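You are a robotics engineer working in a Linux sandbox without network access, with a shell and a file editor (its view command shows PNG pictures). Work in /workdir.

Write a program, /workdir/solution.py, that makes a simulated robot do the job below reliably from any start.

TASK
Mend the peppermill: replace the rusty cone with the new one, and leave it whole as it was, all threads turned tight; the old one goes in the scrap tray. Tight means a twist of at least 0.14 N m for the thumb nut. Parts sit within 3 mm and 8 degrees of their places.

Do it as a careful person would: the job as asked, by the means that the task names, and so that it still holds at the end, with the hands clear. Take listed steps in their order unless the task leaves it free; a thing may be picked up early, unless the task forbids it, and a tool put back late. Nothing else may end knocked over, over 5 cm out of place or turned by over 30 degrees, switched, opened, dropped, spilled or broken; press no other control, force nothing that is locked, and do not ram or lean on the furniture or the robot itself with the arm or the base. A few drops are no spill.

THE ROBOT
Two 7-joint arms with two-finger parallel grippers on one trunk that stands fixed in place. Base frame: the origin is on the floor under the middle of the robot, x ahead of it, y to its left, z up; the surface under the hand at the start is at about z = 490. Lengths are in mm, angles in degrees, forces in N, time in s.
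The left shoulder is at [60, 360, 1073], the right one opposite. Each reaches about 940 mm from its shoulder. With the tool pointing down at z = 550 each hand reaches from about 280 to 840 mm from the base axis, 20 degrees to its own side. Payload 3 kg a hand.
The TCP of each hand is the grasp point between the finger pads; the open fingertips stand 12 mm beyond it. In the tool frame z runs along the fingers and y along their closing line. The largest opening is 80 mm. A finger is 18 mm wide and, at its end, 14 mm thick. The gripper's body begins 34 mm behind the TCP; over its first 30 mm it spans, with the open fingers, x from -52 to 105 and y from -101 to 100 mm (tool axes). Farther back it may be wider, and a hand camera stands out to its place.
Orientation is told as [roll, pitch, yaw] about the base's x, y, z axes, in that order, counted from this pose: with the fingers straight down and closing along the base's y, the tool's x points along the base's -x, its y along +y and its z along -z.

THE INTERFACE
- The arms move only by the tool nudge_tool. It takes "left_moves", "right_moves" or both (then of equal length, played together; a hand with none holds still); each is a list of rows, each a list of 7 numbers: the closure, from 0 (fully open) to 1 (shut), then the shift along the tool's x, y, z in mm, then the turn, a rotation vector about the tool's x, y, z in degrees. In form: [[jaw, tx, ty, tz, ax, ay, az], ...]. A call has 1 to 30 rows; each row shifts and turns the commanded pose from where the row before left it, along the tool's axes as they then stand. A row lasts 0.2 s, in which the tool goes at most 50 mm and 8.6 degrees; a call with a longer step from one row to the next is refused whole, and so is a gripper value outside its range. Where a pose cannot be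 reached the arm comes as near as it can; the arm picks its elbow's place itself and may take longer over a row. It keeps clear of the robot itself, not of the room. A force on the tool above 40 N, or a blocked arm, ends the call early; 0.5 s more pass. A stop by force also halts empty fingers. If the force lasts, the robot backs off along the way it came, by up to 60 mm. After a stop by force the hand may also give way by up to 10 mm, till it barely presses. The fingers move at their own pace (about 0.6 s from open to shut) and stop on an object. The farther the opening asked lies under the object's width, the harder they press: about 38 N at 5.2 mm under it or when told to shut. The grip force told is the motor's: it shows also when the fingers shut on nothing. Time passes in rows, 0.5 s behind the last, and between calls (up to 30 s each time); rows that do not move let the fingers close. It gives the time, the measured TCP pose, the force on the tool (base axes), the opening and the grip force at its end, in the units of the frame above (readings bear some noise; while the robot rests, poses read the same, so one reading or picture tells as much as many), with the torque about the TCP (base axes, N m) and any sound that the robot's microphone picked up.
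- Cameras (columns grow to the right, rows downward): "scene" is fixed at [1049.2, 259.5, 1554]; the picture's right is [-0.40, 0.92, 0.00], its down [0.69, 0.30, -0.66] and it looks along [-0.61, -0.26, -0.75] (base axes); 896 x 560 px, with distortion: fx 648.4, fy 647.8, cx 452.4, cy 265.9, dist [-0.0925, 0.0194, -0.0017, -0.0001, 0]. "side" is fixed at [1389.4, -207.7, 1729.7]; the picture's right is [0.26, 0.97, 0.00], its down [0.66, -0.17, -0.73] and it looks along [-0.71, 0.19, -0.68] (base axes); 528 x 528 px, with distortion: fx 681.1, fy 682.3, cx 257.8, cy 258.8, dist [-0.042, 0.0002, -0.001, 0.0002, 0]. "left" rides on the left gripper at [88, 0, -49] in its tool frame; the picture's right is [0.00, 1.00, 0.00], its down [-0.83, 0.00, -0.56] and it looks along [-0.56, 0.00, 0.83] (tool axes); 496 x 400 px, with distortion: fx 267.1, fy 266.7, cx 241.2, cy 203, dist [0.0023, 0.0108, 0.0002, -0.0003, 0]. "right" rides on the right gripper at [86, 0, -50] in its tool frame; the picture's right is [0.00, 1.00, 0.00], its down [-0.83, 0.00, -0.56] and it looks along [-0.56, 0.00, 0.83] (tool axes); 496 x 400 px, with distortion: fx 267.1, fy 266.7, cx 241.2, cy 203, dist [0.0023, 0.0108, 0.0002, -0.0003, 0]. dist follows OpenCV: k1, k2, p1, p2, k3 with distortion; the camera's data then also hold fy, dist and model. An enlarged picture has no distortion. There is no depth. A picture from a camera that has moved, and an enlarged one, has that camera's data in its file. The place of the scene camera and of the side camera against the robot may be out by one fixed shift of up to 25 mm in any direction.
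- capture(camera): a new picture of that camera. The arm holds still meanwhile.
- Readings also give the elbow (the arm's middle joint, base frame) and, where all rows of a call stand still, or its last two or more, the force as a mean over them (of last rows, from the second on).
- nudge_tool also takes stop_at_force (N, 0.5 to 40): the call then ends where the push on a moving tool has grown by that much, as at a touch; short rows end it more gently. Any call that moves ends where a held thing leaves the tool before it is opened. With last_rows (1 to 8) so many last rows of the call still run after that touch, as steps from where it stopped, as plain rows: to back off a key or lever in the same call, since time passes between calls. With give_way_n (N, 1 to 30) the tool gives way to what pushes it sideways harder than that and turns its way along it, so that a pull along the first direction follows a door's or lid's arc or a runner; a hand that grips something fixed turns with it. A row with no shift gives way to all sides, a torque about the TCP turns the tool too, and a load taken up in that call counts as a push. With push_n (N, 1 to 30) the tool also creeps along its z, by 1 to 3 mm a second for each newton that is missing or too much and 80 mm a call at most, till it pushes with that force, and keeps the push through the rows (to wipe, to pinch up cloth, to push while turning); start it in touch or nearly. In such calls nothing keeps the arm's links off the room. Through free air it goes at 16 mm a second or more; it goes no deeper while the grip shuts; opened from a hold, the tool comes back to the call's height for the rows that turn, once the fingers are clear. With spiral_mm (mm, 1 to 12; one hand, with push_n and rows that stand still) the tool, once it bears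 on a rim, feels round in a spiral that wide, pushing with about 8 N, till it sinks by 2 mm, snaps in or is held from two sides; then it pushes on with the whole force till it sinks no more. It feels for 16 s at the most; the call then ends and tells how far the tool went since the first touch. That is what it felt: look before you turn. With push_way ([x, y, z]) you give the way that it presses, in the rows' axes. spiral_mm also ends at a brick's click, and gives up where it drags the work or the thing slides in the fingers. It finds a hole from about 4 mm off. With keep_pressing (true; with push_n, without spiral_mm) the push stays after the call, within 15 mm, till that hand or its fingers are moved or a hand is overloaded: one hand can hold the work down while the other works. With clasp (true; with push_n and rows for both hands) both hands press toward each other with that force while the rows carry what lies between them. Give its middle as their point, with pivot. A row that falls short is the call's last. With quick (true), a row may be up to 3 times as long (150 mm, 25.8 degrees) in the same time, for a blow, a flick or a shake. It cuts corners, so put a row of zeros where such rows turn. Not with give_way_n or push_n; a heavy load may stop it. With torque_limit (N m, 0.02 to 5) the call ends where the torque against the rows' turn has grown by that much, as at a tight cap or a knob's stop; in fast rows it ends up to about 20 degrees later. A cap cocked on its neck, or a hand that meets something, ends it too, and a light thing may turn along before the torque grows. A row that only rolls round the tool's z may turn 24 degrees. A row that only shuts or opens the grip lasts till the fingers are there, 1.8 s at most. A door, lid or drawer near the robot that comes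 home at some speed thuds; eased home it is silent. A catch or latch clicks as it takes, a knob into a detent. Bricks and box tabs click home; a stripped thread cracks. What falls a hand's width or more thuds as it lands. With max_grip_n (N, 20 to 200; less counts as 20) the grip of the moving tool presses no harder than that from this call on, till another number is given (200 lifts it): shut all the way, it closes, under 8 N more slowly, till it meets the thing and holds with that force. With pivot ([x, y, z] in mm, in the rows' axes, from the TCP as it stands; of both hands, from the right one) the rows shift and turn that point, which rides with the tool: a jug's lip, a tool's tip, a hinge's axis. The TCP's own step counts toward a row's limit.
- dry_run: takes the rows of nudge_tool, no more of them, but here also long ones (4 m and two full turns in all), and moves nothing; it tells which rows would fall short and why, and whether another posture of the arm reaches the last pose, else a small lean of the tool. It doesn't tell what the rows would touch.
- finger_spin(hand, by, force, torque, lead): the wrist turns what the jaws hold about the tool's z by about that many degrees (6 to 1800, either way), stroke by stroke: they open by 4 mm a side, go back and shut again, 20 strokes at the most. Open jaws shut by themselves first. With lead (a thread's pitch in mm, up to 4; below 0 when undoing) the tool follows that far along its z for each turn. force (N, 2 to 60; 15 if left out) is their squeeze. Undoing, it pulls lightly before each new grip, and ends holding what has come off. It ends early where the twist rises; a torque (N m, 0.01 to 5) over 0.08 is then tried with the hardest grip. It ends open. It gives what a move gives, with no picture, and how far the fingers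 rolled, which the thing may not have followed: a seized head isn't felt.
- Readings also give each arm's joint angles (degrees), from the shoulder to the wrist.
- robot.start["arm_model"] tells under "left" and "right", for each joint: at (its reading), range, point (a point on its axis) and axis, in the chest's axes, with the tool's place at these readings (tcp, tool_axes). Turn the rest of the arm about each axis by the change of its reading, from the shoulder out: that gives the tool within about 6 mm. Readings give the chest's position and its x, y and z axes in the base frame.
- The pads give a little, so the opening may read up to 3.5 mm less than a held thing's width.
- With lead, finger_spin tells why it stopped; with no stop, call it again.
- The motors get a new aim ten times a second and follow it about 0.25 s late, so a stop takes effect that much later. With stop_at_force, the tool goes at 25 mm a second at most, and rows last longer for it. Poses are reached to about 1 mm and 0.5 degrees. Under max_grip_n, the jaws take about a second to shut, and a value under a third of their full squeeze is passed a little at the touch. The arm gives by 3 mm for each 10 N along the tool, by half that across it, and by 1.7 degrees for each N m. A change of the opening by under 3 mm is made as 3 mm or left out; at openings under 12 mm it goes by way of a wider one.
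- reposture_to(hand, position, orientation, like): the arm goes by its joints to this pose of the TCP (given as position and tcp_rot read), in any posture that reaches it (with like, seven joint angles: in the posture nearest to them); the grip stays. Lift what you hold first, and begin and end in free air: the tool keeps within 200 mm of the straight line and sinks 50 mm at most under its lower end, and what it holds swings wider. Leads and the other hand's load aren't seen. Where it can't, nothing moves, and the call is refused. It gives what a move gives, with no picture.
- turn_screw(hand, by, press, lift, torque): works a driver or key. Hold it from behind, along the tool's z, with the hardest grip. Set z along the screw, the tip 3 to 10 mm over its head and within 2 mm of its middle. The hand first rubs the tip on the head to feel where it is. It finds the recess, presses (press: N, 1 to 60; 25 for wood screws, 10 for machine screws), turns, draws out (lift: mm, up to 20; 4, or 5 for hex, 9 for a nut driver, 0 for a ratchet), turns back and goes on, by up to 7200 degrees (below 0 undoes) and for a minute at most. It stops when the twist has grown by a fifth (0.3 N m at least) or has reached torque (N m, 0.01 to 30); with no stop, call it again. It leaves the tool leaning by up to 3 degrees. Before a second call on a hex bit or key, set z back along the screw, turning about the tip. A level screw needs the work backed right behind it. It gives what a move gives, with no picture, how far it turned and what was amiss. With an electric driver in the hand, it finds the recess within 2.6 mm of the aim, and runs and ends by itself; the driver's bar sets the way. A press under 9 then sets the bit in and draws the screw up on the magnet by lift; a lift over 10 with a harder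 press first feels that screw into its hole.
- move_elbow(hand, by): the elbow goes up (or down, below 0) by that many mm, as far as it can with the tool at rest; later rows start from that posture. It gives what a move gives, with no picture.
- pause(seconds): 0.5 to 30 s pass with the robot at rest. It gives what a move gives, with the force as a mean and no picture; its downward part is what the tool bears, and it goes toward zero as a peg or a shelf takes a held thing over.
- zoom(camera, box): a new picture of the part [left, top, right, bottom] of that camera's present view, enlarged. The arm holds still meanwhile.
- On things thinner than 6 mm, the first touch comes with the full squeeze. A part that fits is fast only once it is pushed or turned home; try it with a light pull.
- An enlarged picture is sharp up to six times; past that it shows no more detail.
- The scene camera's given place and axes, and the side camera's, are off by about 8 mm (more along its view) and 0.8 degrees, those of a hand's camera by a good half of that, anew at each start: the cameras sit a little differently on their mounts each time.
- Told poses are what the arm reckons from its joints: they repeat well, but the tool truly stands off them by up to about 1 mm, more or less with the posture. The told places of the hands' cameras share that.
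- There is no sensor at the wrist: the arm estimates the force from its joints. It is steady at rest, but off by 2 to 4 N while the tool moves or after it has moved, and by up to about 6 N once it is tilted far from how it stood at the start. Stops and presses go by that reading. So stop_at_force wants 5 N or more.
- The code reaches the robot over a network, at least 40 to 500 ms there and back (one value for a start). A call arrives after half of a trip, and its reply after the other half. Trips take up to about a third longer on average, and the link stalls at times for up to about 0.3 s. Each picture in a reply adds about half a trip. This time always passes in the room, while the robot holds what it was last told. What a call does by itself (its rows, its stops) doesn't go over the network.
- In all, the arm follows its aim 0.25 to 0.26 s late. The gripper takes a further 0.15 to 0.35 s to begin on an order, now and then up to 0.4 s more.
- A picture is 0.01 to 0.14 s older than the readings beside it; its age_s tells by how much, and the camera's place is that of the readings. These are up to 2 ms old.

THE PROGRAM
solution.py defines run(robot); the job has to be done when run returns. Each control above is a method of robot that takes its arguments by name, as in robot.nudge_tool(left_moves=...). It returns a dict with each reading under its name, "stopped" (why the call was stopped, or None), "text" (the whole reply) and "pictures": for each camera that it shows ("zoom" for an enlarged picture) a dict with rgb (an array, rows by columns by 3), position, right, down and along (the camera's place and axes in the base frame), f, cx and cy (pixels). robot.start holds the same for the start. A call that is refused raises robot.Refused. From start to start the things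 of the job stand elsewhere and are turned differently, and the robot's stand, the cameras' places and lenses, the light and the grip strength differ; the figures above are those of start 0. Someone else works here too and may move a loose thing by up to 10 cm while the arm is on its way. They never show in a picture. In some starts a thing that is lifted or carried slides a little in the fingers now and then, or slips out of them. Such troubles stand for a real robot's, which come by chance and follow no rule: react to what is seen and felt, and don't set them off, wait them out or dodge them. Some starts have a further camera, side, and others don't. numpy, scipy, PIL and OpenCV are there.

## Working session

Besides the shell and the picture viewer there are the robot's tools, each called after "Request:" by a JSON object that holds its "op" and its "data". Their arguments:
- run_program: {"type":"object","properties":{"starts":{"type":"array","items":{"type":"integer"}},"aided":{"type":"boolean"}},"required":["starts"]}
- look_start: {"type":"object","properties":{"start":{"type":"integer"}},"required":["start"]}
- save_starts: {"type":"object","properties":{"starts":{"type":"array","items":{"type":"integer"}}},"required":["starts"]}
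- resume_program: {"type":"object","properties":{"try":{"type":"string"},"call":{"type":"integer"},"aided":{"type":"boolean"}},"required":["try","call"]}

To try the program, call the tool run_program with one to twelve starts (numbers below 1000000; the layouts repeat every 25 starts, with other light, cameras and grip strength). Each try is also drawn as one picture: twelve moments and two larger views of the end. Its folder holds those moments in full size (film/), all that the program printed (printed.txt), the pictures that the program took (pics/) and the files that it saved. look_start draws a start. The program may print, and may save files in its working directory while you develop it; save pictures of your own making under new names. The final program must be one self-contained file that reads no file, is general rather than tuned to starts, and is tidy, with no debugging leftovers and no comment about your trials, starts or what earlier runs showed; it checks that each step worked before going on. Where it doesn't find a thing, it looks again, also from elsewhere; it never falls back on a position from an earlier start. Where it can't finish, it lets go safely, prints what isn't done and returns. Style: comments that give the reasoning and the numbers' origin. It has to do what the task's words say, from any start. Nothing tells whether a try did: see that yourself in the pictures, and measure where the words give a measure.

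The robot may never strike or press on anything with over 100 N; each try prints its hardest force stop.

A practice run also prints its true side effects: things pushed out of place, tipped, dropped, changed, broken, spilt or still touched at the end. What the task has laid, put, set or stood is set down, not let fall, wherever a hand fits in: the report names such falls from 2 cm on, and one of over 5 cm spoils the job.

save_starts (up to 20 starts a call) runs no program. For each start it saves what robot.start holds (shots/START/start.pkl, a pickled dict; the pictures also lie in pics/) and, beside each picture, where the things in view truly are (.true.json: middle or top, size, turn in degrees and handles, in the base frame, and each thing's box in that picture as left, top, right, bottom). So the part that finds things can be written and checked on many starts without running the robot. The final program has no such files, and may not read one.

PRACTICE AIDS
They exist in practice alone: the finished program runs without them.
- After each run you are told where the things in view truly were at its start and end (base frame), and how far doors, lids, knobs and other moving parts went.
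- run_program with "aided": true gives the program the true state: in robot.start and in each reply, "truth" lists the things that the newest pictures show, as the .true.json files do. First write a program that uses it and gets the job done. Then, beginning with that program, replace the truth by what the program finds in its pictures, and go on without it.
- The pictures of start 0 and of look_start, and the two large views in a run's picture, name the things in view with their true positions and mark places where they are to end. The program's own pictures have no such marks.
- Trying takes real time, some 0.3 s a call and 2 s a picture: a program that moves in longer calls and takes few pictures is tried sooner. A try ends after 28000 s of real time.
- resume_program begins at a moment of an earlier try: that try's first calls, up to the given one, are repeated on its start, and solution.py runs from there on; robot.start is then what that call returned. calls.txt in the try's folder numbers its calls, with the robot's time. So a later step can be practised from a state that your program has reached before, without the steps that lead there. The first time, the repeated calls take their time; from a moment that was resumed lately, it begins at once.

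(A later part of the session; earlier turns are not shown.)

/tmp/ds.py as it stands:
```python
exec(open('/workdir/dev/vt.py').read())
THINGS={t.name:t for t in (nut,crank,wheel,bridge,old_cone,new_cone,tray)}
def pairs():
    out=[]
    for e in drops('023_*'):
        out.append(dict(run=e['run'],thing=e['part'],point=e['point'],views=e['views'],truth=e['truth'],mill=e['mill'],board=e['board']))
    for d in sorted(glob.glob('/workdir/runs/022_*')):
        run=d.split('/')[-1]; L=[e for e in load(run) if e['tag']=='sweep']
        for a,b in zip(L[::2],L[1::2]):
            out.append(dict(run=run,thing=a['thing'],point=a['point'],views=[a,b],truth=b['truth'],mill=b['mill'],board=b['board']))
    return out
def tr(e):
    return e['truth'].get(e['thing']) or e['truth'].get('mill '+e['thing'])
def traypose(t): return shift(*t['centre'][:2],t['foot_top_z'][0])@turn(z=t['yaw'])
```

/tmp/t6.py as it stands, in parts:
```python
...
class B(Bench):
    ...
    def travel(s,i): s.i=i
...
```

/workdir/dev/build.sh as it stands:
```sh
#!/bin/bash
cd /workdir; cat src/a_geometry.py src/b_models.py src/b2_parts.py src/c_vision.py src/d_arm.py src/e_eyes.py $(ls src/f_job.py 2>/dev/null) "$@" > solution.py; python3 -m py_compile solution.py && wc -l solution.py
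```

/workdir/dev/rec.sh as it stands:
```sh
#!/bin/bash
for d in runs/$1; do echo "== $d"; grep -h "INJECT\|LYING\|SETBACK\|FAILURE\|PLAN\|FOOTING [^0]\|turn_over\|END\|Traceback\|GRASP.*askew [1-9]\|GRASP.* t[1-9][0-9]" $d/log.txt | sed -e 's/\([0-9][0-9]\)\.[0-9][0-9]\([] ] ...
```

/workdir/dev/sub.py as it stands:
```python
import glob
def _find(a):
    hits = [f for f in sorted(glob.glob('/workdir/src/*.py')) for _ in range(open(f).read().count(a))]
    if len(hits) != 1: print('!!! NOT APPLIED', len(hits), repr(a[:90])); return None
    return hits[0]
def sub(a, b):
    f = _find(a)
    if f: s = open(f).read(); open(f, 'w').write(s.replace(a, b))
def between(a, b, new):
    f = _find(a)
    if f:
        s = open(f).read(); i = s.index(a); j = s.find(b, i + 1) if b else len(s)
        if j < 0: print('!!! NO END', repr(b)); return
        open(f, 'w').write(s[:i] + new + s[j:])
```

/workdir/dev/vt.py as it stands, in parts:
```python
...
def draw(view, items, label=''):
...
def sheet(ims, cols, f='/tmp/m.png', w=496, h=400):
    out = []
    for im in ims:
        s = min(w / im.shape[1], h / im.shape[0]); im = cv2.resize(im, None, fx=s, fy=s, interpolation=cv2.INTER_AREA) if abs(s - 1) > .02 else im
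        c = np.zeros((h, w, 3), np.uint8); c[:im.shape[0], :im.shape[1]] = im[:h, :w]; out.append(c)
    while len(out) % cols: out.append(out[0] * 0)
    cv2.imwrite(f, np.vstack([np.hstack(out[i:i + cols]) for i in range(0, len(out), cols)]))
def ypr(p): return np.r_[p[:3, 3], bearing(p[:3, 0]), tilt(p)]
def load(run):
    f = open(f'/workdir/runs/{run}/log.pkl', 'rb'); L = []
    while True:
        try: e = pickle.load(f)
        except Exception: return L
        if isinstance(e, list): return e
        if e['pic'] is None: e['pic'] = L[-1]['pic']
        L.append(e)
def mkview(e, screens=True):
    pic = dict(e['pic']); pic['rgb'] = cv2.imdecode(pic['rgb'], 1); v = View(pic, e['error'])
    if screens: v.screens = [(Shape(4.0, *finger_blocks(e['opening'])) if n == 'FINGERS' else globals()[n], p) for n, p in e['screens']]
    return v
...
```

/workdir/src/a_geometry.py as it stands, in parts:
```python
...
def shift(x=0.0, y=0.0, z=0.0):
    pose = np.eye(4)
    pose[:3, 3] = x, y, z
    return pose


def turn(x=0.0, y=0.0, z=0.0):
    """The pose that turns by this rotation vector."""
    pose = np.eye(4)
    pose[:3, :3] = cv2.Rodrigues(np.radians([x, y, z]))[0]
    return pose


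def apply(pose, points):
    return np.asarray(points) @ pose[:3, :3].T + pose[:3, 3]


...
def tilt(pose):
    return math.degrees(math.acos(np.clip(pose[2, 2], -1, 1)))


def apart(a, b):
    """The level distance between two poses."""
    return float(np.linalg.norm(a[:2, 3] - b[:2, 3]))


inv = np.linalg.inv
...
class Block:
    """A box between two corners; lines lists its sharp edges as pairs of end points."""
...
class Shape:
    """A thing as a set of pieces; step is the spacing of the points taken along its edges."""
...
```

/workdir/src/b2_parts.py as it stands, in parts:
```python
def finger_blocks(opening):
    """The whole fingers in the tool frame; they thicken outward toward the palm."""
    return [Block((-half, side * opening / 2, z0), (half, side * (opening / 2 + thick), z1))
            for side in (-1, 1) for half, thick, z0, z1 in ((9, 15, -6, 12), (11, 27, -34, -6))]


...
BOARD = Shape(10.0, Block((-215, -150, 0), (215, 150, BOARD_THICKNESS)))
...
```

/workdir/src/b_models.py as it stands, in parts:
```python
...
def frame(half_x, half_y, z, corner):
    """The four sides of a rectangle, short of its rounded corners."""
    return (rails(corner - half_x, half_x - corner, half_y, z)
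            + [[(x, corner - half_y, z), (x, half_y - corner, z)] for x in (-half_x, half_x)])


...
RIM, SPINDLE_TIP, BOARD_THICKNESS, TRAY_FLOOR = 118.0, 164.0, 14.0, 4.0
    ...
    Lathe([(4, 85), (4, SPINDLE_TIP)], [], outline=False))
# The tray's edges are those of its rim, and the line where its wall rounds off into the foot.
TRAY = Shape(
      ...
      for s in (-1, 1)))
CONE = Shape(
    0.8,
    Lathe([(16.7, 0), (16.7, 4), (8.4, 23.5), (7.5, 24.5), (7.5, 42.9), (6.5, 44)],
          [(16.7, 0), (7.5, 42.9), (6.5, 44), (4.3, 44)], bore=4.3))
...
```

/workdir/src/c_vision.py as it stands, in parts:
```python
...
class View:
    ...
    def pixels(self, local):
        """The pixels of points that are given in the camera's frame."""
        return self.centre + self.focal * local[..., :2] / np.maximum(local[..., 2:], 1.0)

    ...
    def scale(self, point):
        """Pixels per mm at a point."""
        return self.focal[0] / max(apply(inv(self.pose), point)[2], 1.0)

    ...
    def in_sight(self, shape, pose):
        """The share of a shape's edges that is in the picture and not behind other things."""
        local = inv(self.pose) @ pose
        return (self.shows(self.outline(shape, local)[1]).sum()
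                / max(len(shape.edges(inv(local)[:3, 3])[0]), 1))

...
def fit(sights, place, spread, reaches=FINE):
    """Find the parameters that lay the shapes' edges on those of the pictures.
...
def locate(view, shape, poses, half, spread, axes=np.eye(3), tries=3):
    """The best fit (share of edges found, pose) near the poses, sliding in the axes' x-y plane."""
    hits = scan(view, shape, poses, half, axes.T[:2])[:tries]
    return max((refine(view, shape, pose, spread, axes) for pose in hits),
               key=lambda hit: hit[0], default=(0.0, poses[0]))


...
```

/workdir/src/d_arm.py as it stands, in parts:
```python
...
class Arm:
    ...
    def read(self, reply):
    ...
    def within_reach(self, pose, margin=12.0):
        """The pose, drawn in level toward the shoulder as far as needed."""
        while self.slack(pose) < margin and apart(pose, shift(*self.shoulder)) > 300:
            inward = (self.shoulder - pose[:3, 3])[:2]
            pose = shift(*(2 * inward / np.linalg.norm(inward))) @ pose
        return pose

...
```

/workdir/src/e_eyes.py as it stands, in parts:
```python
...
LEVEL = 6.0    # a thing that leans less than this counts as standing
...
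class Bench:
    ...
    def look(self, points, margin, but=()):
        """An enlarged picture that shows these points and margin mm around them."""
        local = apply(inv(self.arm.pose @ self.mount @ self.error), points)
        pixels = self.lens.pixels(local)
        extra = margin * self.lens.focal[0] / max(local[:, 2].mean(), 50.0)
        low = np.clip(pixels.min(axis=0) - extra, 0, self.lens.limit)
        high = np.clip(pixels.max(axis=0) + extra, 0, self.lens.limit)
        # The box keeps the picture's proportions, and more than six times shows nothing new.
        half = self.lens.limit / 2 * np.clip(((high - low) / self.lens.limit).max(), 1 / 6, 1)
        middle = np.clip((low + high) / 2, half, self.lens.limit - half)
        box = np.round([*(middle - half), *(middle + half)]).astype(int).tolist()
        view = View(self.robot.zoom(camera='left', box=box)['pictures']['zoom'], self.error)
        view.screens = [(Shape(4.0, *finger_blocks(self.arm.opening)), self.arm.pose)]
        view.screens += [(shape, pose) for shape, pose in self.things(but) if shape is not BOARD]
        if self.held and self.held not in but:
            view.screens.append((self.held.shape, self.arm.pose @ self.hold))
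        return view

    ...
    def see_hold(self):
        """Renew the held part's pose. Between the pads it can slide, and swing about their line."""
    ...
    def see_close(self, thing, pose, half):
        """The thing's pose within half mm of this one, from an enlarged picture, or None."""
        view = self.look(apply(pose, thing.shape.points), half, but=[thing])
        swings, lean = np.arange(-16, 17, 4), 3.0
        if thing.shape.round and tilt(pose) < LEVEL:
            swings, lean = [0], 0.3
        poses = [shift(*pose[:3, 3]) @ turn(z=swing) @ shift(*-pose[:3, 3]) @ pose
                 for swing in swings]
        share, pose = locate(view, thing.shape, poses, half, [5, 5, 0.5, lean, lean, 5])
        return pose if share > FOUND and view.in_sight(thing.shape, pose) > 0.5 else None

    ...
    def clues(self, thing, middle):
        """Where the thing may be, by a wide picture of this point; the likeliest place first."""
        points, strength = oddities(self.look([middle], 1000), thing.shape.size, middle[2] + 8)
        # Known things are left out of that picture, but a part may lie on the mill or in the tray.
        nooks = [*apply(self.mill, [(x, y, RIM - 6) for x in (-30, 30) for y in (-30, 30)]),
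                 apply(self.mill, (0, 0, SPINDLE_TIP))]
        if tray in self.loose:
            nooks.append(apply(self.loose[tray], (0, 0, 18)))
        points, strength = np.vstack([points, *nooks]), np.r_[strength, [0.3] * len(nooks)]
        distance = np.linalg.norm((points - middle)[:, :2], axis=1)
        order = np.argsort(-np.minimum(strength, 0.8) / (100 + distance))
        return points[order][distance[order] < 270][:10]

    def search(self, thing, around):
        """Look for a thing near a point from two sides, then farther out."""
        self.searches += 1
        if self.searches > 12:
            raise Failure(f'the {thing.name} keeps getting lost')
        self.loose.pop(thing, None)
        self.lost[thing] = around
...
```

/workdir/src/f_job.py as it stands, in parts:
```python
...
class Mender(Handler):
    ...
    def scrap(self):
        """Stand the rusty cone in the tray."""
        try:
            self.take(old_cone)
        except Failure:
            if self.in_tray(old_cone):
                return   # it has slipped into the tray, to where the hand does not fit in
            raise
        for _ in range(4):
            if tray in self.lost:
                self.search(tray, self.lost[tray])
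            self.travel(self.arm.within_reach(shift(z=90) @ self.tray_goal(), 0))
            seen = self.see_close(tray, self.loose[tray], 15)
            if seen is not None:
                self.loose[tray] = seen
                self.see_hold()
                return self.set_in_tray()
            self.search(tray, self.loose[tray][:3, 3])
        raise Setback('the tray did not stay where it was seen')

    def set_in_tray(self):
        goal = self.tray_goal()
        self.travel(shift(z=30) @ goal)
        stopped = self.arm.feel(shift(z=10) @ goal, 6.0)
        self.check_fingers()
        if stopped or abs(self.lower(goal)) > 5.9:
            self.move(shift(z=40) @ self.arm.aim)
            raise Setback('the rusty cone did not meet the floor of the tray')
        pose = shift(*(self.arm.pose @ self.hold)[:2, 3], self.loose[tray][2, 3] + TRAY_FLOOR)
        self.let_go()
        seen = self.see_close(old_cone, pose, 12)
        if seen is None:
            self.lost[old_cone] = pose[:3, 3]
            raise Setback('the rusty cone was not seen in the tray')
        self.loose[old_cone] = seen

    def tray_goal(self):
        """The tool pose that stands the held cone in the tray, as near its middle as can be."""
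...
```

```bash
cd /workdir; cat > /tmp/ed.py <<'E'
exec(open('/workdir/dev/sub.py').read())
between("# The tray's edges are those", "CONE = Shape(", '''# The tray's edges are its rim's outer one and the line where its wall rounds off into the foot.
# The rim's inner edge is white on white and often faint, so only a third of it is counted.
TRAY = Shape(
    3.0,
    Block((-45, -55, 0), (45, 55, TRAY_FLOOR),
          frame(45.3, 55.2, 21.8, 10) + frame(45.3, 55.2, 7, 10) + frame(41.6, 51.6, 21.8, 33)),
    *(Block((s * 41.6, -55, 0), (s * 45.3, 55, 21.8)) for s in (-1, 1)),
    *(Block((-45, s * 51.6, 0), (45, s * 55.2, 21.8)) for s in (-1, 1)))
''')
sub('''        view.screens = [(Shape(4.0, *finger_blocks(self.arm.opening)), self.arm.pose)]
''', '''        if tray in but:   # its outline is strong, and the soft shadows along it must not count
            view.grain = max(view.grain, 8.0)
        view.screens = [(Shape(4.0, *finger_blocks(self.arm.opening)), self.arm.pose)]
''')
between("        for _ in range(4):\n            if tray in self.lost:", "    def set_in_tray(self):", '''        if tray in self.loose:
            self.travel(self.arm.within_reach(shift(z=90) @ self.tray_goal(), 0))
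            seen = self.see_close(tray, self.loose[tray], 15)
            if seen is None:
                self.lost[tray] = self.loose[tray][:3, 3]
            else:
                self.loose[tray] = seen
        if tray in self.lost:
            self.search(tray, self.lost[tray])
        self.see_hold()
        self.set_in_tray()

''')
E
python3 /tmp/ed.py; sed -n '/def scrap/,/def tray_goal/p' src/f_job.py
cat > /tmp/t12.py <<'E'
exec(open('/workdir/dev/vt.py').read())
for d in sorted(glob.glob('/workdir/runs/017_*')+glob.glob('/workdir/runs/018_*')+glob.glob('/workdir/runs/022_*')):
    run=d.split('/')[-1]; L=[e for e in load(run) if e['tag']=='see_close' and e['shape']=='TRAY' and e['call']>100][:1]
    for e in L:
        t=e['truth'].get('scrap tray')
        if not t: continue
        T=shift(*t['centre'][:2],784)@turn(z=t['yaw'])
        if 'FINGERS' not in [n for n,_ in e['screens']]: continue
        v=mkview(e); v.grain=max(v.grain,8); out=[]
        for dx,dy,a in ((0,0,0),(8,-6,7),(30,20,0),(0,45,0),(-60,0,0)):
            p=shift(dx,dy,0)@T@turn(z=a)
            s,p=locate(v,TRAY,[p@turn(z=k) for k in np.arange(-16,17,4)],15,[5,5,.5,3,3,5]); out.append('%.2f/%.0f/%.1f/t%.0f'%(s,apart(p,T),p[2,3]-784,tilt(p)))
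        print(run,'old %.2f'%e['share'],'sight %.2f'%v.in_sight(TRAY,T),*out)
E
python3 /tmp/t12.py
```

```text
    def scrap(self):
        """Stand the rusty cone in the tray."""
        try:
            self.take(old_cone)
        except Failure:
            if self.in_tray(old_cone):
                return   # it has slipped into the tray, to where the hand does not fit in
            raise
        if tray in self.loose:
            self.travel(self.arm.within_reach(shift(z=90) @ self.tray_goal(), 0))
            seen = self.see_close(tray, self.loose[tray], 15)
            if seen is None:
                self.lost[tray] = self.loose[tray][:3, 3]
            else:
                self.loose[tray] = seen
        if tray in self.lost:
            self.search(tray, self.lost[tray])
        self.see_hold()
        self.set_in_tray()

    def set_in_tray(self):
        goal = self.tray_goal()
        self.travel(shift(z=30) @ goal)
        stopped = self.arm.feel(shift(z=10) @ goal, 6.0)
        self.check_fingers()
        if stopped or abs(self.lower(goal)) > 5.9:
            self.move(shift(z=40) @ self.arm.aim)
            raise Setback('the rusty cone did not meet the floor of the tray')
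        pose = shift(*(self.arm.pose @ self.hold)[:2, 3], self.loose[tray][2, 3] + TRAY_FLOOR)
        self.let_go()
        seen = self.see_close(old_cone, pose, 12)
        if seen is None:
            self.lost[old_cone] = pose[:3, 3]
            raise Setback('the rusty cone was not seen in the tray')
        self.loose[old_cone] = seen

    def tray_goal(self):
017_start11 old 0.78 sight 0.92 0.79/0/-0.3/t1 0.79/0/-0.3/t1 0.28/14/-0.3/t3 0.16/30/-0.0/t1 0.31/45/-0.4/t1
017_start13 old 0.74 sight 0.87 0.76/1/-0.6/t1 0.77/1/-0.6/t1 0.33/16/0.0/t3 0.24/33/-0.1/t1 0.25/48/-0.4/t4
017_start14 old 0.71 sight 0.83 0.87/2/-0.3/t1 0.86/2/-0.3/t1 0.16/30/-0.1/t2 0.25/32/-0.3/t2 0.29/45/-0.1/t0
017_start15 old 0.62 sight 0.97 0.71/1/-0.6/t0 0.71/1/-0.6/t0 0.18/16/-0.0/t3 0.32/31/-0.2/t1 0.19/47/-0.1/t2
017_start17 old 0.74 sight 0.91 0.65/13/-0.4/t1 0.65/13/-0.3/t1 0.18/19/-0.1/t6 0.29/33/-0.1/t1 0.23/47/-0.1/t1
017_start18 old 0.52 sight 0.89 0.66/3/-0.4/t7 0.67/1/-0.7/t1 0.21/15/-0.1/t1 0.22/37/-0.0/t1 0.32/45/0.1/t2
017_start19 old 0.69 sight 0.83 0.87/1/-0.3/t0 0.87/1/-0.3/t0 0.31/30/-0.2/t1 0.23/32/0.0/t0 0.23/45/-0.2/t1
017_start23 old 0.53 sight 0.85 0.71/1/-0.3/t0 0.71/1/-0.3/t0 0.11/24/-0.2/t6 0.18/34/0.0/t0 0.16/47/0.0/t1
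017_start5 old 0.54 sight 0.90 0.77/1/-0.2/t1 0.77/1/-0.2/t1 0.15/25/0.0/t1 0.24/28/0.1/t1 0.22/44/0.1/t3
017_start7 old 0.70 sight 0.90 0.81/0/-0.9/t0 0.80/4/-1.0/t0 0.20/30/0.0/t2 0.33/29/-0.4/t1 0.20/45/-0.1/t1
017_start9 old 0.54 sight 0.87 0.70/2/-1.0/t0 0.68/2/-1.0/t0 0.19/23/0.2/t1 0.24/30/0.0/t2 0.25/45/-0.1/t3
018_start20 old 0.48 sight 0.88 0.78/0/-0.7/t1 0.78/0/-0.7/t1 0.17/25/0.0/t4 0.20/27/-0.0/t2 0.21/45/-0.0/t1
018_start24 old 0.64 sight 0.97 0.78/1/-0.6/t0 0.78/1/-0.6/t0 0.46/17/-0.4/t0 0.19/29/-0.2/t2 0.25/46/-0.2/t1Traceback (most recent call last):
  File "/tmp/t12.py", line 3, in <module>
    run=d.split('/')[-1]; L=[e for e in load(run) if e['tag']=='see_close' and e['shape']=='TRAY' and e['call']>100][:1]
                                        ~~~~^^^^^
  File "<string>", line 28, in load
FileNotFoundError: [Errno 2] No such file or directory: '/workdir/runs/018_start25/log.pkl'
```

```bash
cd /workdir; cat > /tmp/ed.py <<'E'
exec(open('/workdir/dev/sub.py').read())
sub('''        swings, lean = np.arange(-16, 17, 4), 3.0
        if thing.shape.round and tilt(pose) < LEVEL:
            swings, lean = [0], 0.3
''', '''        upright = thing.shape.round and tilt(pose) < LEVEL
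        swings = [0] if upright else np.arange(-16, 17, 4)
        lean = 0.3 if upright or thing is tray else 3.0
''')
E
python3 /tmp/ed.py; grep -n "scrap tray" runs/017_start17/log.txt | head -3; python3 - <<'E'
exec(open('/workdir/dev/vt.py').read())
for e in load('017_start17'):
    if e['shape']=='TRAY': print(e['call'],e['tag'],ypr(e['pose']),e['truth'].get('scrap tray'))
E
sed -i 's/^SEED = .*/SEED = 2/' dev/p4.py; dev/build.sh dev/debug.py dev/p3.py dev/p4.py
```

```text
23 see_lying [627.31 -59.17 768.99  92.42   0.72] {'name': 'scrap tray', 'centre': [625.0, -55.0, 795.0], 'size': [90.0, 110.0, 22.0], 'yaw': -88.0, 'tilt': 0, 'foot_top_z': [784.0, 806.0]}
24 see_close [624.42 -55.05 783.19  92.28   0.98] {'name': 'scrap tray', 'centre': [625.0, -55.0, 795.0], 'size': [90.0, 110.0, 22.0], 'yaw': -88.0, 'tilt': 0, 'foot_top_z': [784.0, 806.0]}
141 see_close [624.45 -55.46 783.9   92.55   0.81] {'name': 'scrap tray', 'centre': [625.0, -55.0, 795.0], 'size': [90.0, 110.0, 22.0], 'yaw': -88.0, 'tilt': 0, 'foot_top_z': [784.0, 806.0]}
1960 solution.py
```

Request:
{"op": "run_program", "data": {"starts": [2,14,16,23,8,5], "aided": true}}

```text
start 2: the program ran to its end; ended at 1771 s after 636 calls; force stops 2, the hardest at 40 N; side effects: mill cone old was dropped, not set down; picture: runs/024_start2/film.png
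truly, at the start (base frame, mm): peppermill middle [767.0, 52.0, 866.0], turned -72.0 degrees; new cone middle [707.0, 185.0, 806.0], turned -11.0 degrees; mill bridge middle [771.0, 54.0, 908.0], turned -72.0 degrees; setting wheel middle [771.0, 54.0, 921.0], turned -72.0 degrees; mill crank middle [784.0, 16.0, 946.0], turned -72.0 degrees; thumb nut middle [771.0, 54.0, 951.0], turned -72.0 degrees; rusty cone middle [771.0, 54.0, 894.0], turned -72.0 degrees; scrap tray top [701.0, -99.0, 788.0], turned -83.0 degrees; scrap tray middle [701.0, -99.0, 795.0], turned -83.0 degrees
truly, at the end (base frame, mm): peppermill middle [774.0, 53.0, 866.0], turned -72.0 degrees; new cone middle [779.0, 55.0, 894.0], turned -12.0 degrees; mill bridge middle [779.0, 55.0, 908.0], turned -72.0 degrees; setting wheel middle [779.0, 54.0, 921.0], turned -74.0 degrees; mill crank middle [789.0, 16.0, 945.0], turned -75.0 degrees; thumb nut middle [779.0, 55.0, 951.0], turned 63.0 degrees; rusty cone middle [700.0, -99.0, 810.0], turned -73.0 degrees; scrap tray top [701.0, -99.0, 788.0], turned -83.0 degrees
Trying again: the bridge slipped out of the fingers.
Trying again: the rusty cone slipped out of the fingers.
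Trying again: the arm was stopped: stopped in row 12 (right hand): the force on the tool passed its limit at 40 N (the readings are from after the stop) (hand on the other arm); the commanded pose is now the measured one.
Trying again: the arm was stopped: stopped in row 6 (right hand): the force on the tool passed its limit at 40 N (the readings are from after the stop) (hand on the other arm); the commanded pose is now the measured one.
Trying again: the new cone slipped out of the fingers.
Trying again: the new cone slipped out of the fingers.
The mill is mended.

start 14: the program ran to its end; ended at 558 s after 255 calls; force stops 0; side effects: none; picture: runs/024_start14/film.png
truly, at the start (base frame, mm): peppermill middle [688.0, -26.0, 866.0], turned -76.0 degrees; new cone middle [727.0, 105.0, 806.0], turned -108.0 degrees; mill bridge middle [693.0, -25.0, 908.0], turned -76.0 degrees; setting wheel middle [693.0, -25.0, 921.0], turned -76.0 degrees; mill crank middle [702.0, -64.0, 946.0], turned -76.0 degrees; thumb nut middle [693.0, -25.0, 951.0], turned -76.0 degrees; rusty cone middle [693.0, -25.0, 894.0], turned -76.0 degrees; scrap tray top [676.0, -188.0, 788.0], turned -85.0 degrees; scrap tray middle [676.0, -188.0, 795.0], turned -85.0 degrees
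truly, at the end (base frame, mm): peppermill middle [687.0, -26.0, 866.0], turned -76.0 degrees; new cone middle [692.0, -25.0, 894.0], turned -110.0 degrees; mill bridge middle [671.0, -28.0, 913.0], turned -76.0 degrees; setting wheel middle [516.0, -72.0, 775.0], turned -31.0 degrees; mill crank middle [477.0, 76.0, 789.0], turned -165.0 degrees; thumb nut middle [531.0, 6.0, 781.0], turned 165.0 degrees; rusty cone middle [650.0, -175.0, 810.0], turned -76.0 degrees; scrap tray top [676.0, -188.0, 788.0], turned -85.0 degrees
Trying again: the thumb nut slipped out of the fingers.
Trying again: the thumb nut slipped out of the fingers.
Trying again: the bridge slipped out of the fingers.
Trying again: the bridge slipped out of the fingers.
Stopped: the hand cannot get at the bridge. Not done: put on the bridge, put on the setting wheel, put on the crank, screw the thumb nut on tight.

start 16: the program ran to its end; ended at 601 s after 201 calls; force stops 0; side effects: none; picture: runs/024_start16/film.png
truly, at the start (base frame, mm): peppermill middle [652.0, 98.0, 866.0], turned -69.0 degrees; new cone middle [701.0, 288.0, 806.0], turned -97.0 degrees; mill bridge middle [656.0, 100.0, 908.0], turned -69.0 degrees; setting wheel middle [656.0, 100.0, 921.0], turned -69.0 degrees; mill crank middle [670.0, 62.0, 946.0], turned -69.0 degrees; thumb nut middle [656.0, 100.0, 951.0], turned -69.0 degrees; rusty cone middle [656.0, 100.0, 894.0], turned -69.0 degrees; scrap tray top [625.0, -78.0, 788.0], turned -90.0 degrees; scrap tray middle [625.0, -78.0, 795.0], turned -90.0 degrees
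truly, at the end (base frame, mm): peppermill middle [651.0, 98.0, 866.0], turned -69.0 degrees; new cone middle [701.0, 288.0, 806.0], turned -97.0 degrees; mill bridge middle [655.0, 100.0, 908.0], turned -69.0 degrees; setting wheel middle [539.0, 74.0, 783.0], turned 60.0 degrees; mill crank middle [446.0, 190.0, 789.0], turned -146.0 degrees; thumb nut middle [496.0, 132.0, 781.0], turned -41.0 degrees; rusty cone middle [655.0, 100.0, 894.0], turned -69.0 degrees; scrap tray top [625.0, -78.0, 788.0], turned -90.0 degrees
Trying again: the thumb nut slipped out of the fingers.
Trying again: the crank slipped out of the fingers.
Trying again: the setting wheel slipped out of the fingers.
Stopped: the hand cannot get at the setting wheel. Not done: take off the setting wheel, take off the bridge, put the rusty cone in the tray, put on the new cone, put on the bridge, put on the setting wheel, put on the crank, screw the thumb nut on tight.

start 23: the program ran to its end; ended at 1239 s after 521 calls; force stops 0; side effects: none; picture: runs/024_start23/film.png
truly, at the start (base frame, mm): peppermill middle [792.0, 77.0, 866.0], turned -132.0 degrees; new cone middle [771.0, 257.0, 806.0], turned 117.0 degrees; mill bridge middle [796.0, 74.0, 908.0], turned -132.0 degrees; setting wheel middle [796.0, 74.0, 921.0], turned -132.0 degrees; mill crank middle [769.0, 44.0, 946.0], turned -132.0 degrees; thumb nut middle [796.0, 74.0, 951.0], turned -132.0 degrees; rusty cone middle [796.0, 74.0, 894.0], turned -132.0 degrees; scrap tray top [728.0, -101.0, 788.0], turned -92.0 degrees; scrap tray middle [728.0, -101.0, 795.0], turned -92.0 degrees
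truly, at the end (base frame, mm): peppermill middle [793.0, 79.0, 866.0], turned -132.0 degrees; new cone middle [797.0, 76.0, 894.0], turned 101.0 degrees; mill bridge middle [797.0, 76.0, 908.0], turned -132.0 degrees; setting wheel middle [796.0, 76.0, 921.0], turned -133.0 degrees; mill crank middle [770.0, 46.0, 945.0], turned -132.0 degrees; thumb nut middle [796.0, 76.0, 951.0], turned -153.0 degrees; rusty cone middle [702.0, -114.0, 810.0], turned -134.0 degrees; scrap tray top [728.0, -101.0, 788.0], turned -92.0 degrees
Trying again: the bridge did not meet the table where it should.
Trying again: the bridge slipped out of the fingers.
Trying again: the rusty cone slipped out of the fingers.
Trying again: the new cone slipped out of the fingers.
The mill is mended.

start 8: the program ran to its end; ended at 611 s after 261 calls; force stops 0; side effects: none; picture: runs/024_start8/film.png
truly, at the start (base frame, mm): peppermill middle [768.0, 14.0, 866.0], turned -118.0 degrees; new cone middle [789.0, 163.0, 806.0], turned -138.0 degrees; mill bridge middle [771.0, 12.0, 908.0], turned -118.0 degrees; setting wheel middle [771.0, 12.0, 921.0], turned -118.0 degrees; mill crank middle [752.0, -24.0, 946.0], turned -118.0 degrees; thumb nut middle [771.0, 11.0, 951.0], turned -118.0 degrees; rusty cone middle [772.0, 12.0, 894.0], turned -118.0 degrees; scrap tray top [731.0, -153.0, 788.0], turned -87.0 degrees; scrap tray middle [731.0, -153.0, 795.0], turned -87.0 degrees
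truly, at the end (base frame, mm): peppermill middle [766.0, 13.0, 866.0], turned -118.0 degrees; new cone middle [769.0, 11.0, 894.0], turned -138.0 degrees; mill bridge middle [588.0, 173.0, 778.0], turned -151.0 degrees; setting wheel middle [579.0, -36.0, 775.0], turned -120.0 degrees; mill crank middle [556.0, 116.0, 789.0], turned -170.0 degrees; thumb nut middle [595.0, 43.0, 781.0], turned 125.0 degrees; rusty cone middle [704.0, -153.0, 810.0], turned -121.0 degrees; scrap tray top [731.0, -153.0, 788.0], turned -87.0 degrees
Trying again: the thumb nut slipped out of the fingers.
Trying again: the setting wheel slipped out of the fingers.
Trying again: the bridge slipped out of the fingers.
Stopped: the hand cannot get at the bridge. Not done: put on the bridge, put on the setting wheel, put on the crank, screw the thumb nut on tight.

start 5: the program ran to its end; ended at 401 s after 189 calls; force stops 0; side effects: none; picture: runs/024_start5/film.png
truly, at the start (base frame, mm): peppermill middle [805.0, 150.0, 866.0], turned -110.0 degrees; new cone middle [724.0, 280.0, 806.0], turned -92.0 degrees; mill bridge middle [810.0, 149.0, 908.0], turned -110.0 degrees; setting wheel middle [810.0, 149.0, 921.0], turned -110.0 degrees; mill crank middle [796.0, 111.0, 946.0], turned -110.0 degrees; thumb nut middle [810.0, 149.0, 951.0], turned -110.0 degrees; rusty cone middle [810.0, 149.0, 894.0], turned -110.0 degrees; scrap tray top [677.0, -27.0, 788.0], turned -92.0 degrees; scrap tray middle [677.0, -27.0, 795.0], turned -92.0 degrees
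truly, at the end (base frame, mm): peppermill middle [805.0, 150.0, 866.0], turned -110.0 degrees; new cone middle [809.0, 149.0, 894.0], turned -96.0 degrees; mill bridge middle [756.0, 288.0, 790.0], turned -160.0 degrees; setting wheel middle [554.0, 85.0, 775.0], turned -155.0 degrees; mill crank middle [550.0, 299.0, 789.0], turned 71.0 degrees; thumb nut middle [553.0, 180.0, 781.0], turned 146.0 degrees; rusty cone middle [678.0, -27.0, 810.0], turned -105.0 degrees; scrap tray top [677.0, -27.0, 788.0], turned -92.0 degrees
Trying again: the bridge slipped out of the fingers.
Stopped: the hand cannot get at the bridge. Not done: put on the bridge, put on the setting wheel, put on the crank, screw the thumb nut on tight.
```

```bash
cd /workdir; dev/rec.sh '024_*' 190 | grep -v "score 0\.[0-2]\|score -" | cut -c1-190
```

```text
== runs/024_start14
26|52 LYING scrap tray at [ 749. -213. 793.] score 0.81 [675 -189 784 y95.0 t0] gap 0.0 truth [676, -188, 795] tilt 0 off [-0.8 -1.1 0.8] 9s
32|66 LYING new cone at [738. 99. 793.] score 0.60 [726 105 784 y-60.0 t0] gap 0.0 truth [727, 105, 806] tilt 0 off [-0.8 0.1 0.9] 18s
89|169 INJECT thumb nut 1 of 15 at [-66 13 191]
91|172 SETBACK the thumb nut slipped out of the fingers
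105|203 LYING thumb nut at [654. -4. 897.] score 0.84 [643 -15 902 y162.9 t0] gap 0.0 truth [644, -15, 913] tilt 0 off [-0.6 -0.8 0.8] 11s
113|221 INJECT thumb nut 3 of 11 at [-158 32 157]
115|225 SETBACK the thumb nut slipped out of the fingers
122|237 LYING thumb nut at [516. 8. 793.] score 0.73 [522 3.95 770 y-0.4 t0] gap 0.0 truth [524, 5, 781] tilt 0 off [-1.1 -1. 0.8] 10s
173|341 SETBACK the bridge slipped out of the fingers
180|353 LYING bridge at [412. -39. 793.] score 0.75 [419 -57 770 y103.8 t0] gap 0.0 truth [420, -57, 776] tilt 0 off [-0.8 -0.1 1.4] 23s
233|460 INJECT bridge 12 of 16 at [ -0. 0.02 190]
235|465 SETBACK the bridge slipped out of the fingers
245|486 LYING bridge at [690. -26. 949.] score 0.35 [671 -29 914 y103.5 t10.3] gap 0.6 truth [671, -28, 913] tilt 37 off [-1.1 -1.4 8.3] 22s
249|512 LYING bridge at [ 605. -169. 793.] score 0.32 [671 -241 791 y2.2 t118.4] gap -6.4 truth [671, -28, 913] tilt 37 off [ -0.7 -208.1 -124.1] 21s
253|535 LYING bridge at [712. 10. 897.] score 0.72 [673 -28 909 y103.6 t36.8] gap 0.0 truth [671, -28, 913] tilt 37 off [-1. -1.3 1.8] 27s
253|535 PLAN proper_grasp none 0.0
253|535 PLAN makeshift_grasp none 0.3
253|535 FAILURE the hand cannot get at the bridge
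255|558 END rss 211 cpu 112 real 433
== runs/024_start16
26|64 LYING scrap tray at [643. -50. 792.] score 0.65 [625 -76 784 y90.1 t0] gap 0.0 truth [625, -78, 795] tilt 0 off [0.2 1. 0.3] 10s
32|84 LYING new cone at [687. 283. 792.] score 0.51 [700 287 784 y108.0 t0] gap 0.0 truth [701, 288, 806] tilt 0 off [-0.4 -0.3 0.4] 16s
64|221 LYING new cone at [694. 83. 896.] score 0.47 [718 88 894 y-69.4 t106.5] gap -4.3 truth [701, 288, 806] tilt 0 off [ -1.8 -206.7 82. ] 12s
122|352 INJECT thumb nut 17 of 21 at [-158 47 49]
124|360 SETBACK the thumb nut slipped out of the fingers
131|375 LYING thumb nut at [486. 150. 792.] score 0.74 [493 148 769 y20.2 t0] gap 0.0 truth [494, 147, 781] tilt 0 off [-0.4 1.1 -0.1] 10s
155|438 INJECT crank 13 of 24 at [-167 108 197.5 ]
157|445 SETBACK the crank slipped out of the fingers
168|496 LYING crank at [485. 201. 792.] score 0.65 [504 200 770 y-145.3 t2.5] gap 0.0 truth [472, 177, 789] tilt 3 off [-0.5 0.3 -0.3] 30s
189|559 INJECT setting wheel 17 of 35 at [-117 -32 197.5 ]
191|567 SETBACK the setting wheel slipped out of the fingers
198|580 LYING setting wheel at [537. 73. 792.] score 0.69 [541 74 780 y-98.4 t31.9] gap -0.4 truth [539, 74, 783] tilt 32 off [0.3 0.5 1.8] 15s
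198|580 PLAN proper_grasp none 0.0
198|580 PLAN makeshift_grasp none 5.3
198|580 FAILURE the hand cannot get at the setting wheel
201|600 END rss 200 cpu 128 real 468
== runs/024_start2
26|60 LYING scrap tray at [ 775. -122. 792.] score 0.91 [701 -98 783 y96.8 t0] gap 0.0 truth [701, -99, 795] tilt 0 off [ 0.2 0.5 -0.4] 10s
32|76 LYING new cone at [710. 181. 792.] score 0.54 [706 187 783 y-36.0 t0] gap 0.0 truth [707, 185, 806] tilt 0 off [-0.3 2.2 -0.3] 15s
40|111 LYING new cone at [790. 92. 896.] score 0.32 [803 116 896 y-71.7 t115.3] gap 0.2 truth [707, 185, 806] tilt 0 off [ 77.1 -74.4 81.1] 17s
48|144 LYING new cone at [733. 73. 896.] score 0.34 [721 7.11 906 y-171.6 t119.8] gap -0.9 truth [707, 185, 806] tilt 0 off [ 11.9 -159. 89.6] 14s
162|412 INJECT bridge 4 of 20 at [-85 54 198.5 ]
164|419 SETBACK the bridge slipped out of the fingers
171|432 LYING bridge at [618. 108. 792.] score 0.66 [617 109 783 y58.6 t0] gap 0.0 truth [618, 108, 790] tilt 0 off [-0.5 1.4 0.2] 21s
171|432 PLAN proper_grasp none 0.0
174|458 GRASP bridge [618 109 783 y58.7 t0.5] tool [595 72 798 58 3.63 -2.56] askew 4 truth [618, 108, 790] tilt 0 off [ 0.3 1.9 -0.1]
205|524 INJECT rusty cone 10 of 15 at [ -72 -154.5 153]
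207|529 SETBACK the rusty cone slipped out of the fingers
218|561 LYING rusty cone at [701. -99. 802.] score 0.42 [701 -95 787 y-60.0 t0] gap 0.0 truth [699, -98, 810] tilt 0 off [ 2.9 2.2 -0.3] 13s
226|592 LYING rusty cone at [ 904. -115. 792.] score 0.35 [918 -137 811 y-88.6 t122.4] gap 0.6 truth [699, -98, 810] tilt 0 off [200.6 -39.8 -10. ] 17s
250|692 LYING rusty cone at [736. 75. 896.] score 0.38 [722 8.94 906 y-172.0 t120.3] gap -0.2 truth [699, -98, 810] tilt 0 off [ 21.2 125.8 85.2] 11s
367|1142 LYING rusty cone at [ 325. -439. 792.] score 0.33 [324 -450 786 y-87.9 t91.3] gap -0.2 truth [699, -98, 810] tilt 0 off [-396.9 -352.9 -24.1] 9s
378|1181 SETBACK the arm was stopped: stopped in row 12 (right hand): the force on the tool passed its limit at 40 N (the readings are from after the stop) (hand on the other arm); the comma
380|1184 SETBACK the arm was stopped: stopped in row 6 (right hand): the force on the tool passed its limit at 40 N (the readings are from after the stop) (hand on the other arm); the comman
387|1198 LYING rusty cone at [630. -87. 792.] score 0.33 [624 -54 801 y96.8 t105.9] gap -1.7 truth [699, -98, 810] tilt 0 off [-53.1 46.1 -14.1] 10s
391|1215 LYING rusty cone at [701. -99. 802.] score 0.71 [699 -97 787 y24.0 t0] gap 0.0 truth [699, -98, 810] tilt 0 off [ 0.5 0.4 -0.3] 11s
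414|1261 INJECT new cone 1 of 13 at [-66 129.5 165]
416|1264 SETBACK the new cone slipped out of the fingers
423|1279 LYING new cone at [719. 183. 792.] score 0.53 [710 186 783 y-36.0 t0] gap 0.0 truth [710, 185, 806] tilt 0 off [ 0. 1.4 -0.3] 10s
439|1352 LYING new cone at [736. 75. 896.] score 0.30 [712 80 896 y108.3 t118] gap -3.5 truth [710, 185, 806] tilt 0 off [ 20.5 -97.9 80.6] 13s
451|1405 LYING new cone at [754. 18. 896.] score 0.31 [715 -21 874 y-174.0 t109.1] gap 0.0 truth [710, 185, 806] tilt 0 off [ 2.6 -186.2 61.3] 12s
462|1441 INJECT new cone 1 of 13 at [-63 130 165]
464|1444 SETBACK the new cone slipped out of the fingers
471|1460 LYING new cone at [719. 182. 792.] score 0.56 [710 185 783 y108.0 t0] gap 0.0 truth [711, 185, 806] tilt 0 off [-0.1 0.9 -0.3] 10s
636|1771 END rss 191 cpu 409 real 1217
== runs/024_start23
26|58 LYING scrap tray at [687. -46. 793.] score 0.63 [728 -99 784 y88.3 t0] gap 0.0 truth [728, -101, 795] tilt 0 off [0.4 1.2 0.6] 9s
32|77 LYING new cone at [778. 259. 793.] score 0.50 [767 257 784 y96.0 t0] gap 0.0 truth [771, 257, 806] tilt 0 off [-3.8 0.3 0.7] 12s
171|448 SETBACK the bridge did not meet the table where it should
173|450 SETBACK the bridge slipped out of the fingers
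181|469 LYING bridge at [588. 315. 792.] score 0.81 [588 314 770 y3.2 t0] gap 0.0 truth [588, 314, 776] tilt 0 off [0.5 0.7 0.9] 26s
201|529 INJECT rusty cone 3 of 15 at [-27 -52 229. ]
203|533 SETBACK the rusty cone slipped out of the fingers
225|604 LYING rusty cone at [798. 34. 896.] score 0.69 [790 64 895 y-21.5 t57.1] gap -0.0 truth [784, 47, 907] tilt 57 off [-0.1 0.2 0.7] 14s
225|604 PLAN proper_grasp none 0.0
228|620 GRASP rusty cone [790 64 896 y-21.3 t56.7] tool [779 34 923 68 -2.47 2.77] askew 60 truth [784, 47, 907] tilt 57 off [-0. 0.4 1.1]
234|629 FOOTING 15
265|689 SETBACK the new cone slipped out of the fingers
272|703 LYING new cone at [761. 256. 792.] score 0.53 [773 259 784 y-24.0 t0] gap 0.0 truth [773, 258, 806] tilt 0 off [0.5 1.2 0.7] 10s
521|1238 END rss 216 cpu 200 real 884
== runs/024_start5
30|68 LYING scrap tray at [742. -68. 793.] score 0.72 [677 -26 784 y87.7 t0] gap 0.0 truth [677, -27, 795] tilt 0 off [0.1 0.2 0.6] 11s
36|85 LYING new cone at [723. 277. 793.] score 0.56 [722 280 784 y-132.0 t0] gap 0.0 truth [724, 280, 806] tilt 0 off [-1. 0.5 0.7] 15s
180|364 SETBACK the bridge slipped out of the fingers
187|376 LYING bridge at [758. 288. 793.] score 0.75 [756 287 784 y19.6 t0] gap 0.0 truth [756, 288, 790] tilt 0 off [ 0.1 -0.2 1.2] 23s
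187|376 PLAN proper_grasp none 0.0
187|376 PLAN makeshift_grasp none 1.9
187|376 FAILURE the hand cannot get at the bridge
189|401 END rss 180 cpu 48 real 309
== runs/024_start8
26|55 LYING scrap tray at [ 807. -177. 792.] score 0.79 [730 -152 784 y92.6 t0] gap 0.0 truth [731, -153, 795] tilt 0 off [-0.7 0.4 0.3] 9s
32|69 LYING new cone at [777. 167. 792.] score 0.49 [788 163 784 y84.1 t0] gap 0.0 truth [789, 163, 806] tilt 0 off [-0.7 0.7 0.4] 19s
48|133 LYING new cone at [759. 53. 896.] score 0.30 [721 62 907 y93.6 t121.8] gap -0.2 truth [789, 163, 806] tilt 0 off [-49. -99.8 89.9] 12s
52|148 LYING new cone at [811. 24. 896.] score 0.34 [799 19 912 y151.9 t90.2] gap -2.6 truth [789, 163, 806] tilt 0 off [ 20.4 -123.7 106.1] 12s
124|319 INJECT thumb nut 6 of 21 at [-108 20 191]
126|324 SETBACK the thumb nut slipped out of the fingers
133|336 LYING thumb nut at [652. 34. 793.] score 0.79 [656 30 784 y118.6 t0] gap 0.0 truth [657, 30, 795] tilt 0 off [-0.4 0.1 0.5] 10s
133|336 PLAN proper_grasp none 0.1
135|350 GRASP thumb nut [656 30 784 y118.6 t0.1] tool [656 30 801 -31 -10 -17] askew 20 truth [657, 30, 795] tilt 0 off [-0.4 0.7 0.7]
180|433 SETBACK the setting wheel slipped out of the fingers
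250|566 INJECT bridge 6 of 16 at [-174 139.2 191]
252|569 SETBACK the bridge slipped out of the fingers
259|584 LYING bridge at [596. 178. 793.] score 0.67 [586 173 784 y29.3 t169.9] gap -1.7 truth [588, 173, 778] tilt 173 off [-0.9 -0.3 -0.2] 28s
259|584 PLAN proper_grasp none 0.0
259|584 PLAN makeshift_grasp none 2.4
259|584 FAILURE the hand cannot get at the bridge
261|611 END rss 180 cpu 105 real 461
```

```bash
cd /workdir; cat >> /tmp/ds.py <<'E'
def pairs_of(pattern):
    out=[]
    for d in sorted(glob.glob('/workdir/runs/'+pattern)):
        run=d.split('/')[-1]; L=[e for e in load(run) if e['tag']=='sweep']
        for a,b in zip(L[::2],L[1::2]):
            out.append(dict(run=run,call=b['call'],thing=a['thing'],point=a['point'],views=[a,b],truth=b['truth'],mill=b['mill'],board=b['board']))
    return out
class B(Bench):
    def __init__(s,e):
        s.mill,s.board=e['mill'],e['board']; s.stack={}; s.loose={}; s.held=None; s.V=[mkview(v) for v in e['views']]
        if e['thing']=='scrap tray':
            for v in s.V: v.grain=max(v.grain,8)
        s.scr=[sc for sc in s.V[0].screens[1:]]
    def things(s,but=()): return s.scr+[(BOARD,s.board)]
    def two_sides(s,*a): return [0,1]
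    def travel(s,i): s.i=i
    def look(s,*a,**k): return s.V[s.i]
def crop(v,im,pt,r=45,out=400):
    u=v.pixels(apply(inv(v.pose),pt)); k=out/2/(r*v.scale(pt))
    return cv2.warpAffine(im,np.array([[k,0,out/2-k*u[0]],[0,k,out/2-k*u[1]]]),(out,out),flags=cv2.INTER_CUBIC)
E
cat > /tmp/t13.py <<'E'
exec(open('/tmp/ds.py').read())
ims=[]
for e in pairs_of('024_*'):
    t=tr(e); th=THINGS[e['thing']]
    if th.shape is not CONE or np.linalg.norm(e['point'][:2]-t['centre'][:2])>35 or t['tilt']>5: continue
    b=B(e); T=shift(*t['centre'][:2],t['foot_top_z'][0])
    x,s=fit([(v,CONE) for v in b.V],lambda x:[inv(b.V[0].pose)@shift(*x[3:])@T@shift(*x[:3]),inv(b.V[1].pose)@shift(*-x[3:])@T@shift(*x[:3])],[2,2,.5,.3,.3,.3])
    print(e['run'],e['call'],th.name,'%.2f'%s,x,[round(v.grain,1) for v in b.V])
    if len(ims)<15:
      for v,sg in zip(b.V,(1,-1)): ims.append(crop(v,draw(v,[(CONE,shift(*(sg*x[3:]))@T@shift(*x[:3]))]),t['centre'],30))
sheet(ims[:15],5,w=400,h=400)
E
python3 /tmp/t13.py
```

```text
024_start14 32 new cone 0.55 [-0.47 -0.95  0.33  0.39 -0.01 -0.02] [2.5, 2.4]
024_start16 32 new cone 0.49 [-0.15  0.48  0.2   0.13  0.1  -0.02] [1.6, 1.8]
024_start2 32 new cone 0.52 [ 0.51  1.13  0.07  0.16 -0.17  0.03] [4.0, 4.0]
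024_start2 218 rusty cone 0.71 [ 0.34  0.45 -0.26  0.34 -0.12  0.01] [5.5, 5.6]
024_start2 391 rusty cone 0.70 [ 0.49  0.44 -0.14  0.29 -0.18 -0.  ] [5.6, 5.6]
024_start2 423 new cone 0.51 [ 0.53  0.71  0.04  0.06 -0.03  0.03] [4.1, 4.0]
024_start2 471 new cone 0.53 [ 0.16  0.24  0.08  0.05 -0.08  0.02] [4.0, 4.0]
024_start23 32 new cone 0.51 [ 0.52  0.71  0.15  0.26 -0.01  0.02] [2.6, 2.9]
024_start23 272 new cone 0.51 [ 0.22  0.89  0.28  0.16  0.2  -0.05] [2.7, 3.0]
024_start5 36 new cone 0.53 [-0.4  -0.46  0.32  0.39  0.14 -0.02] [1.7, 1.6]
024_start8 32 new cone 0.49 [-0.4   0.12  0.32  0.39 -0.13  0.08] [3.4, 3.3]
```

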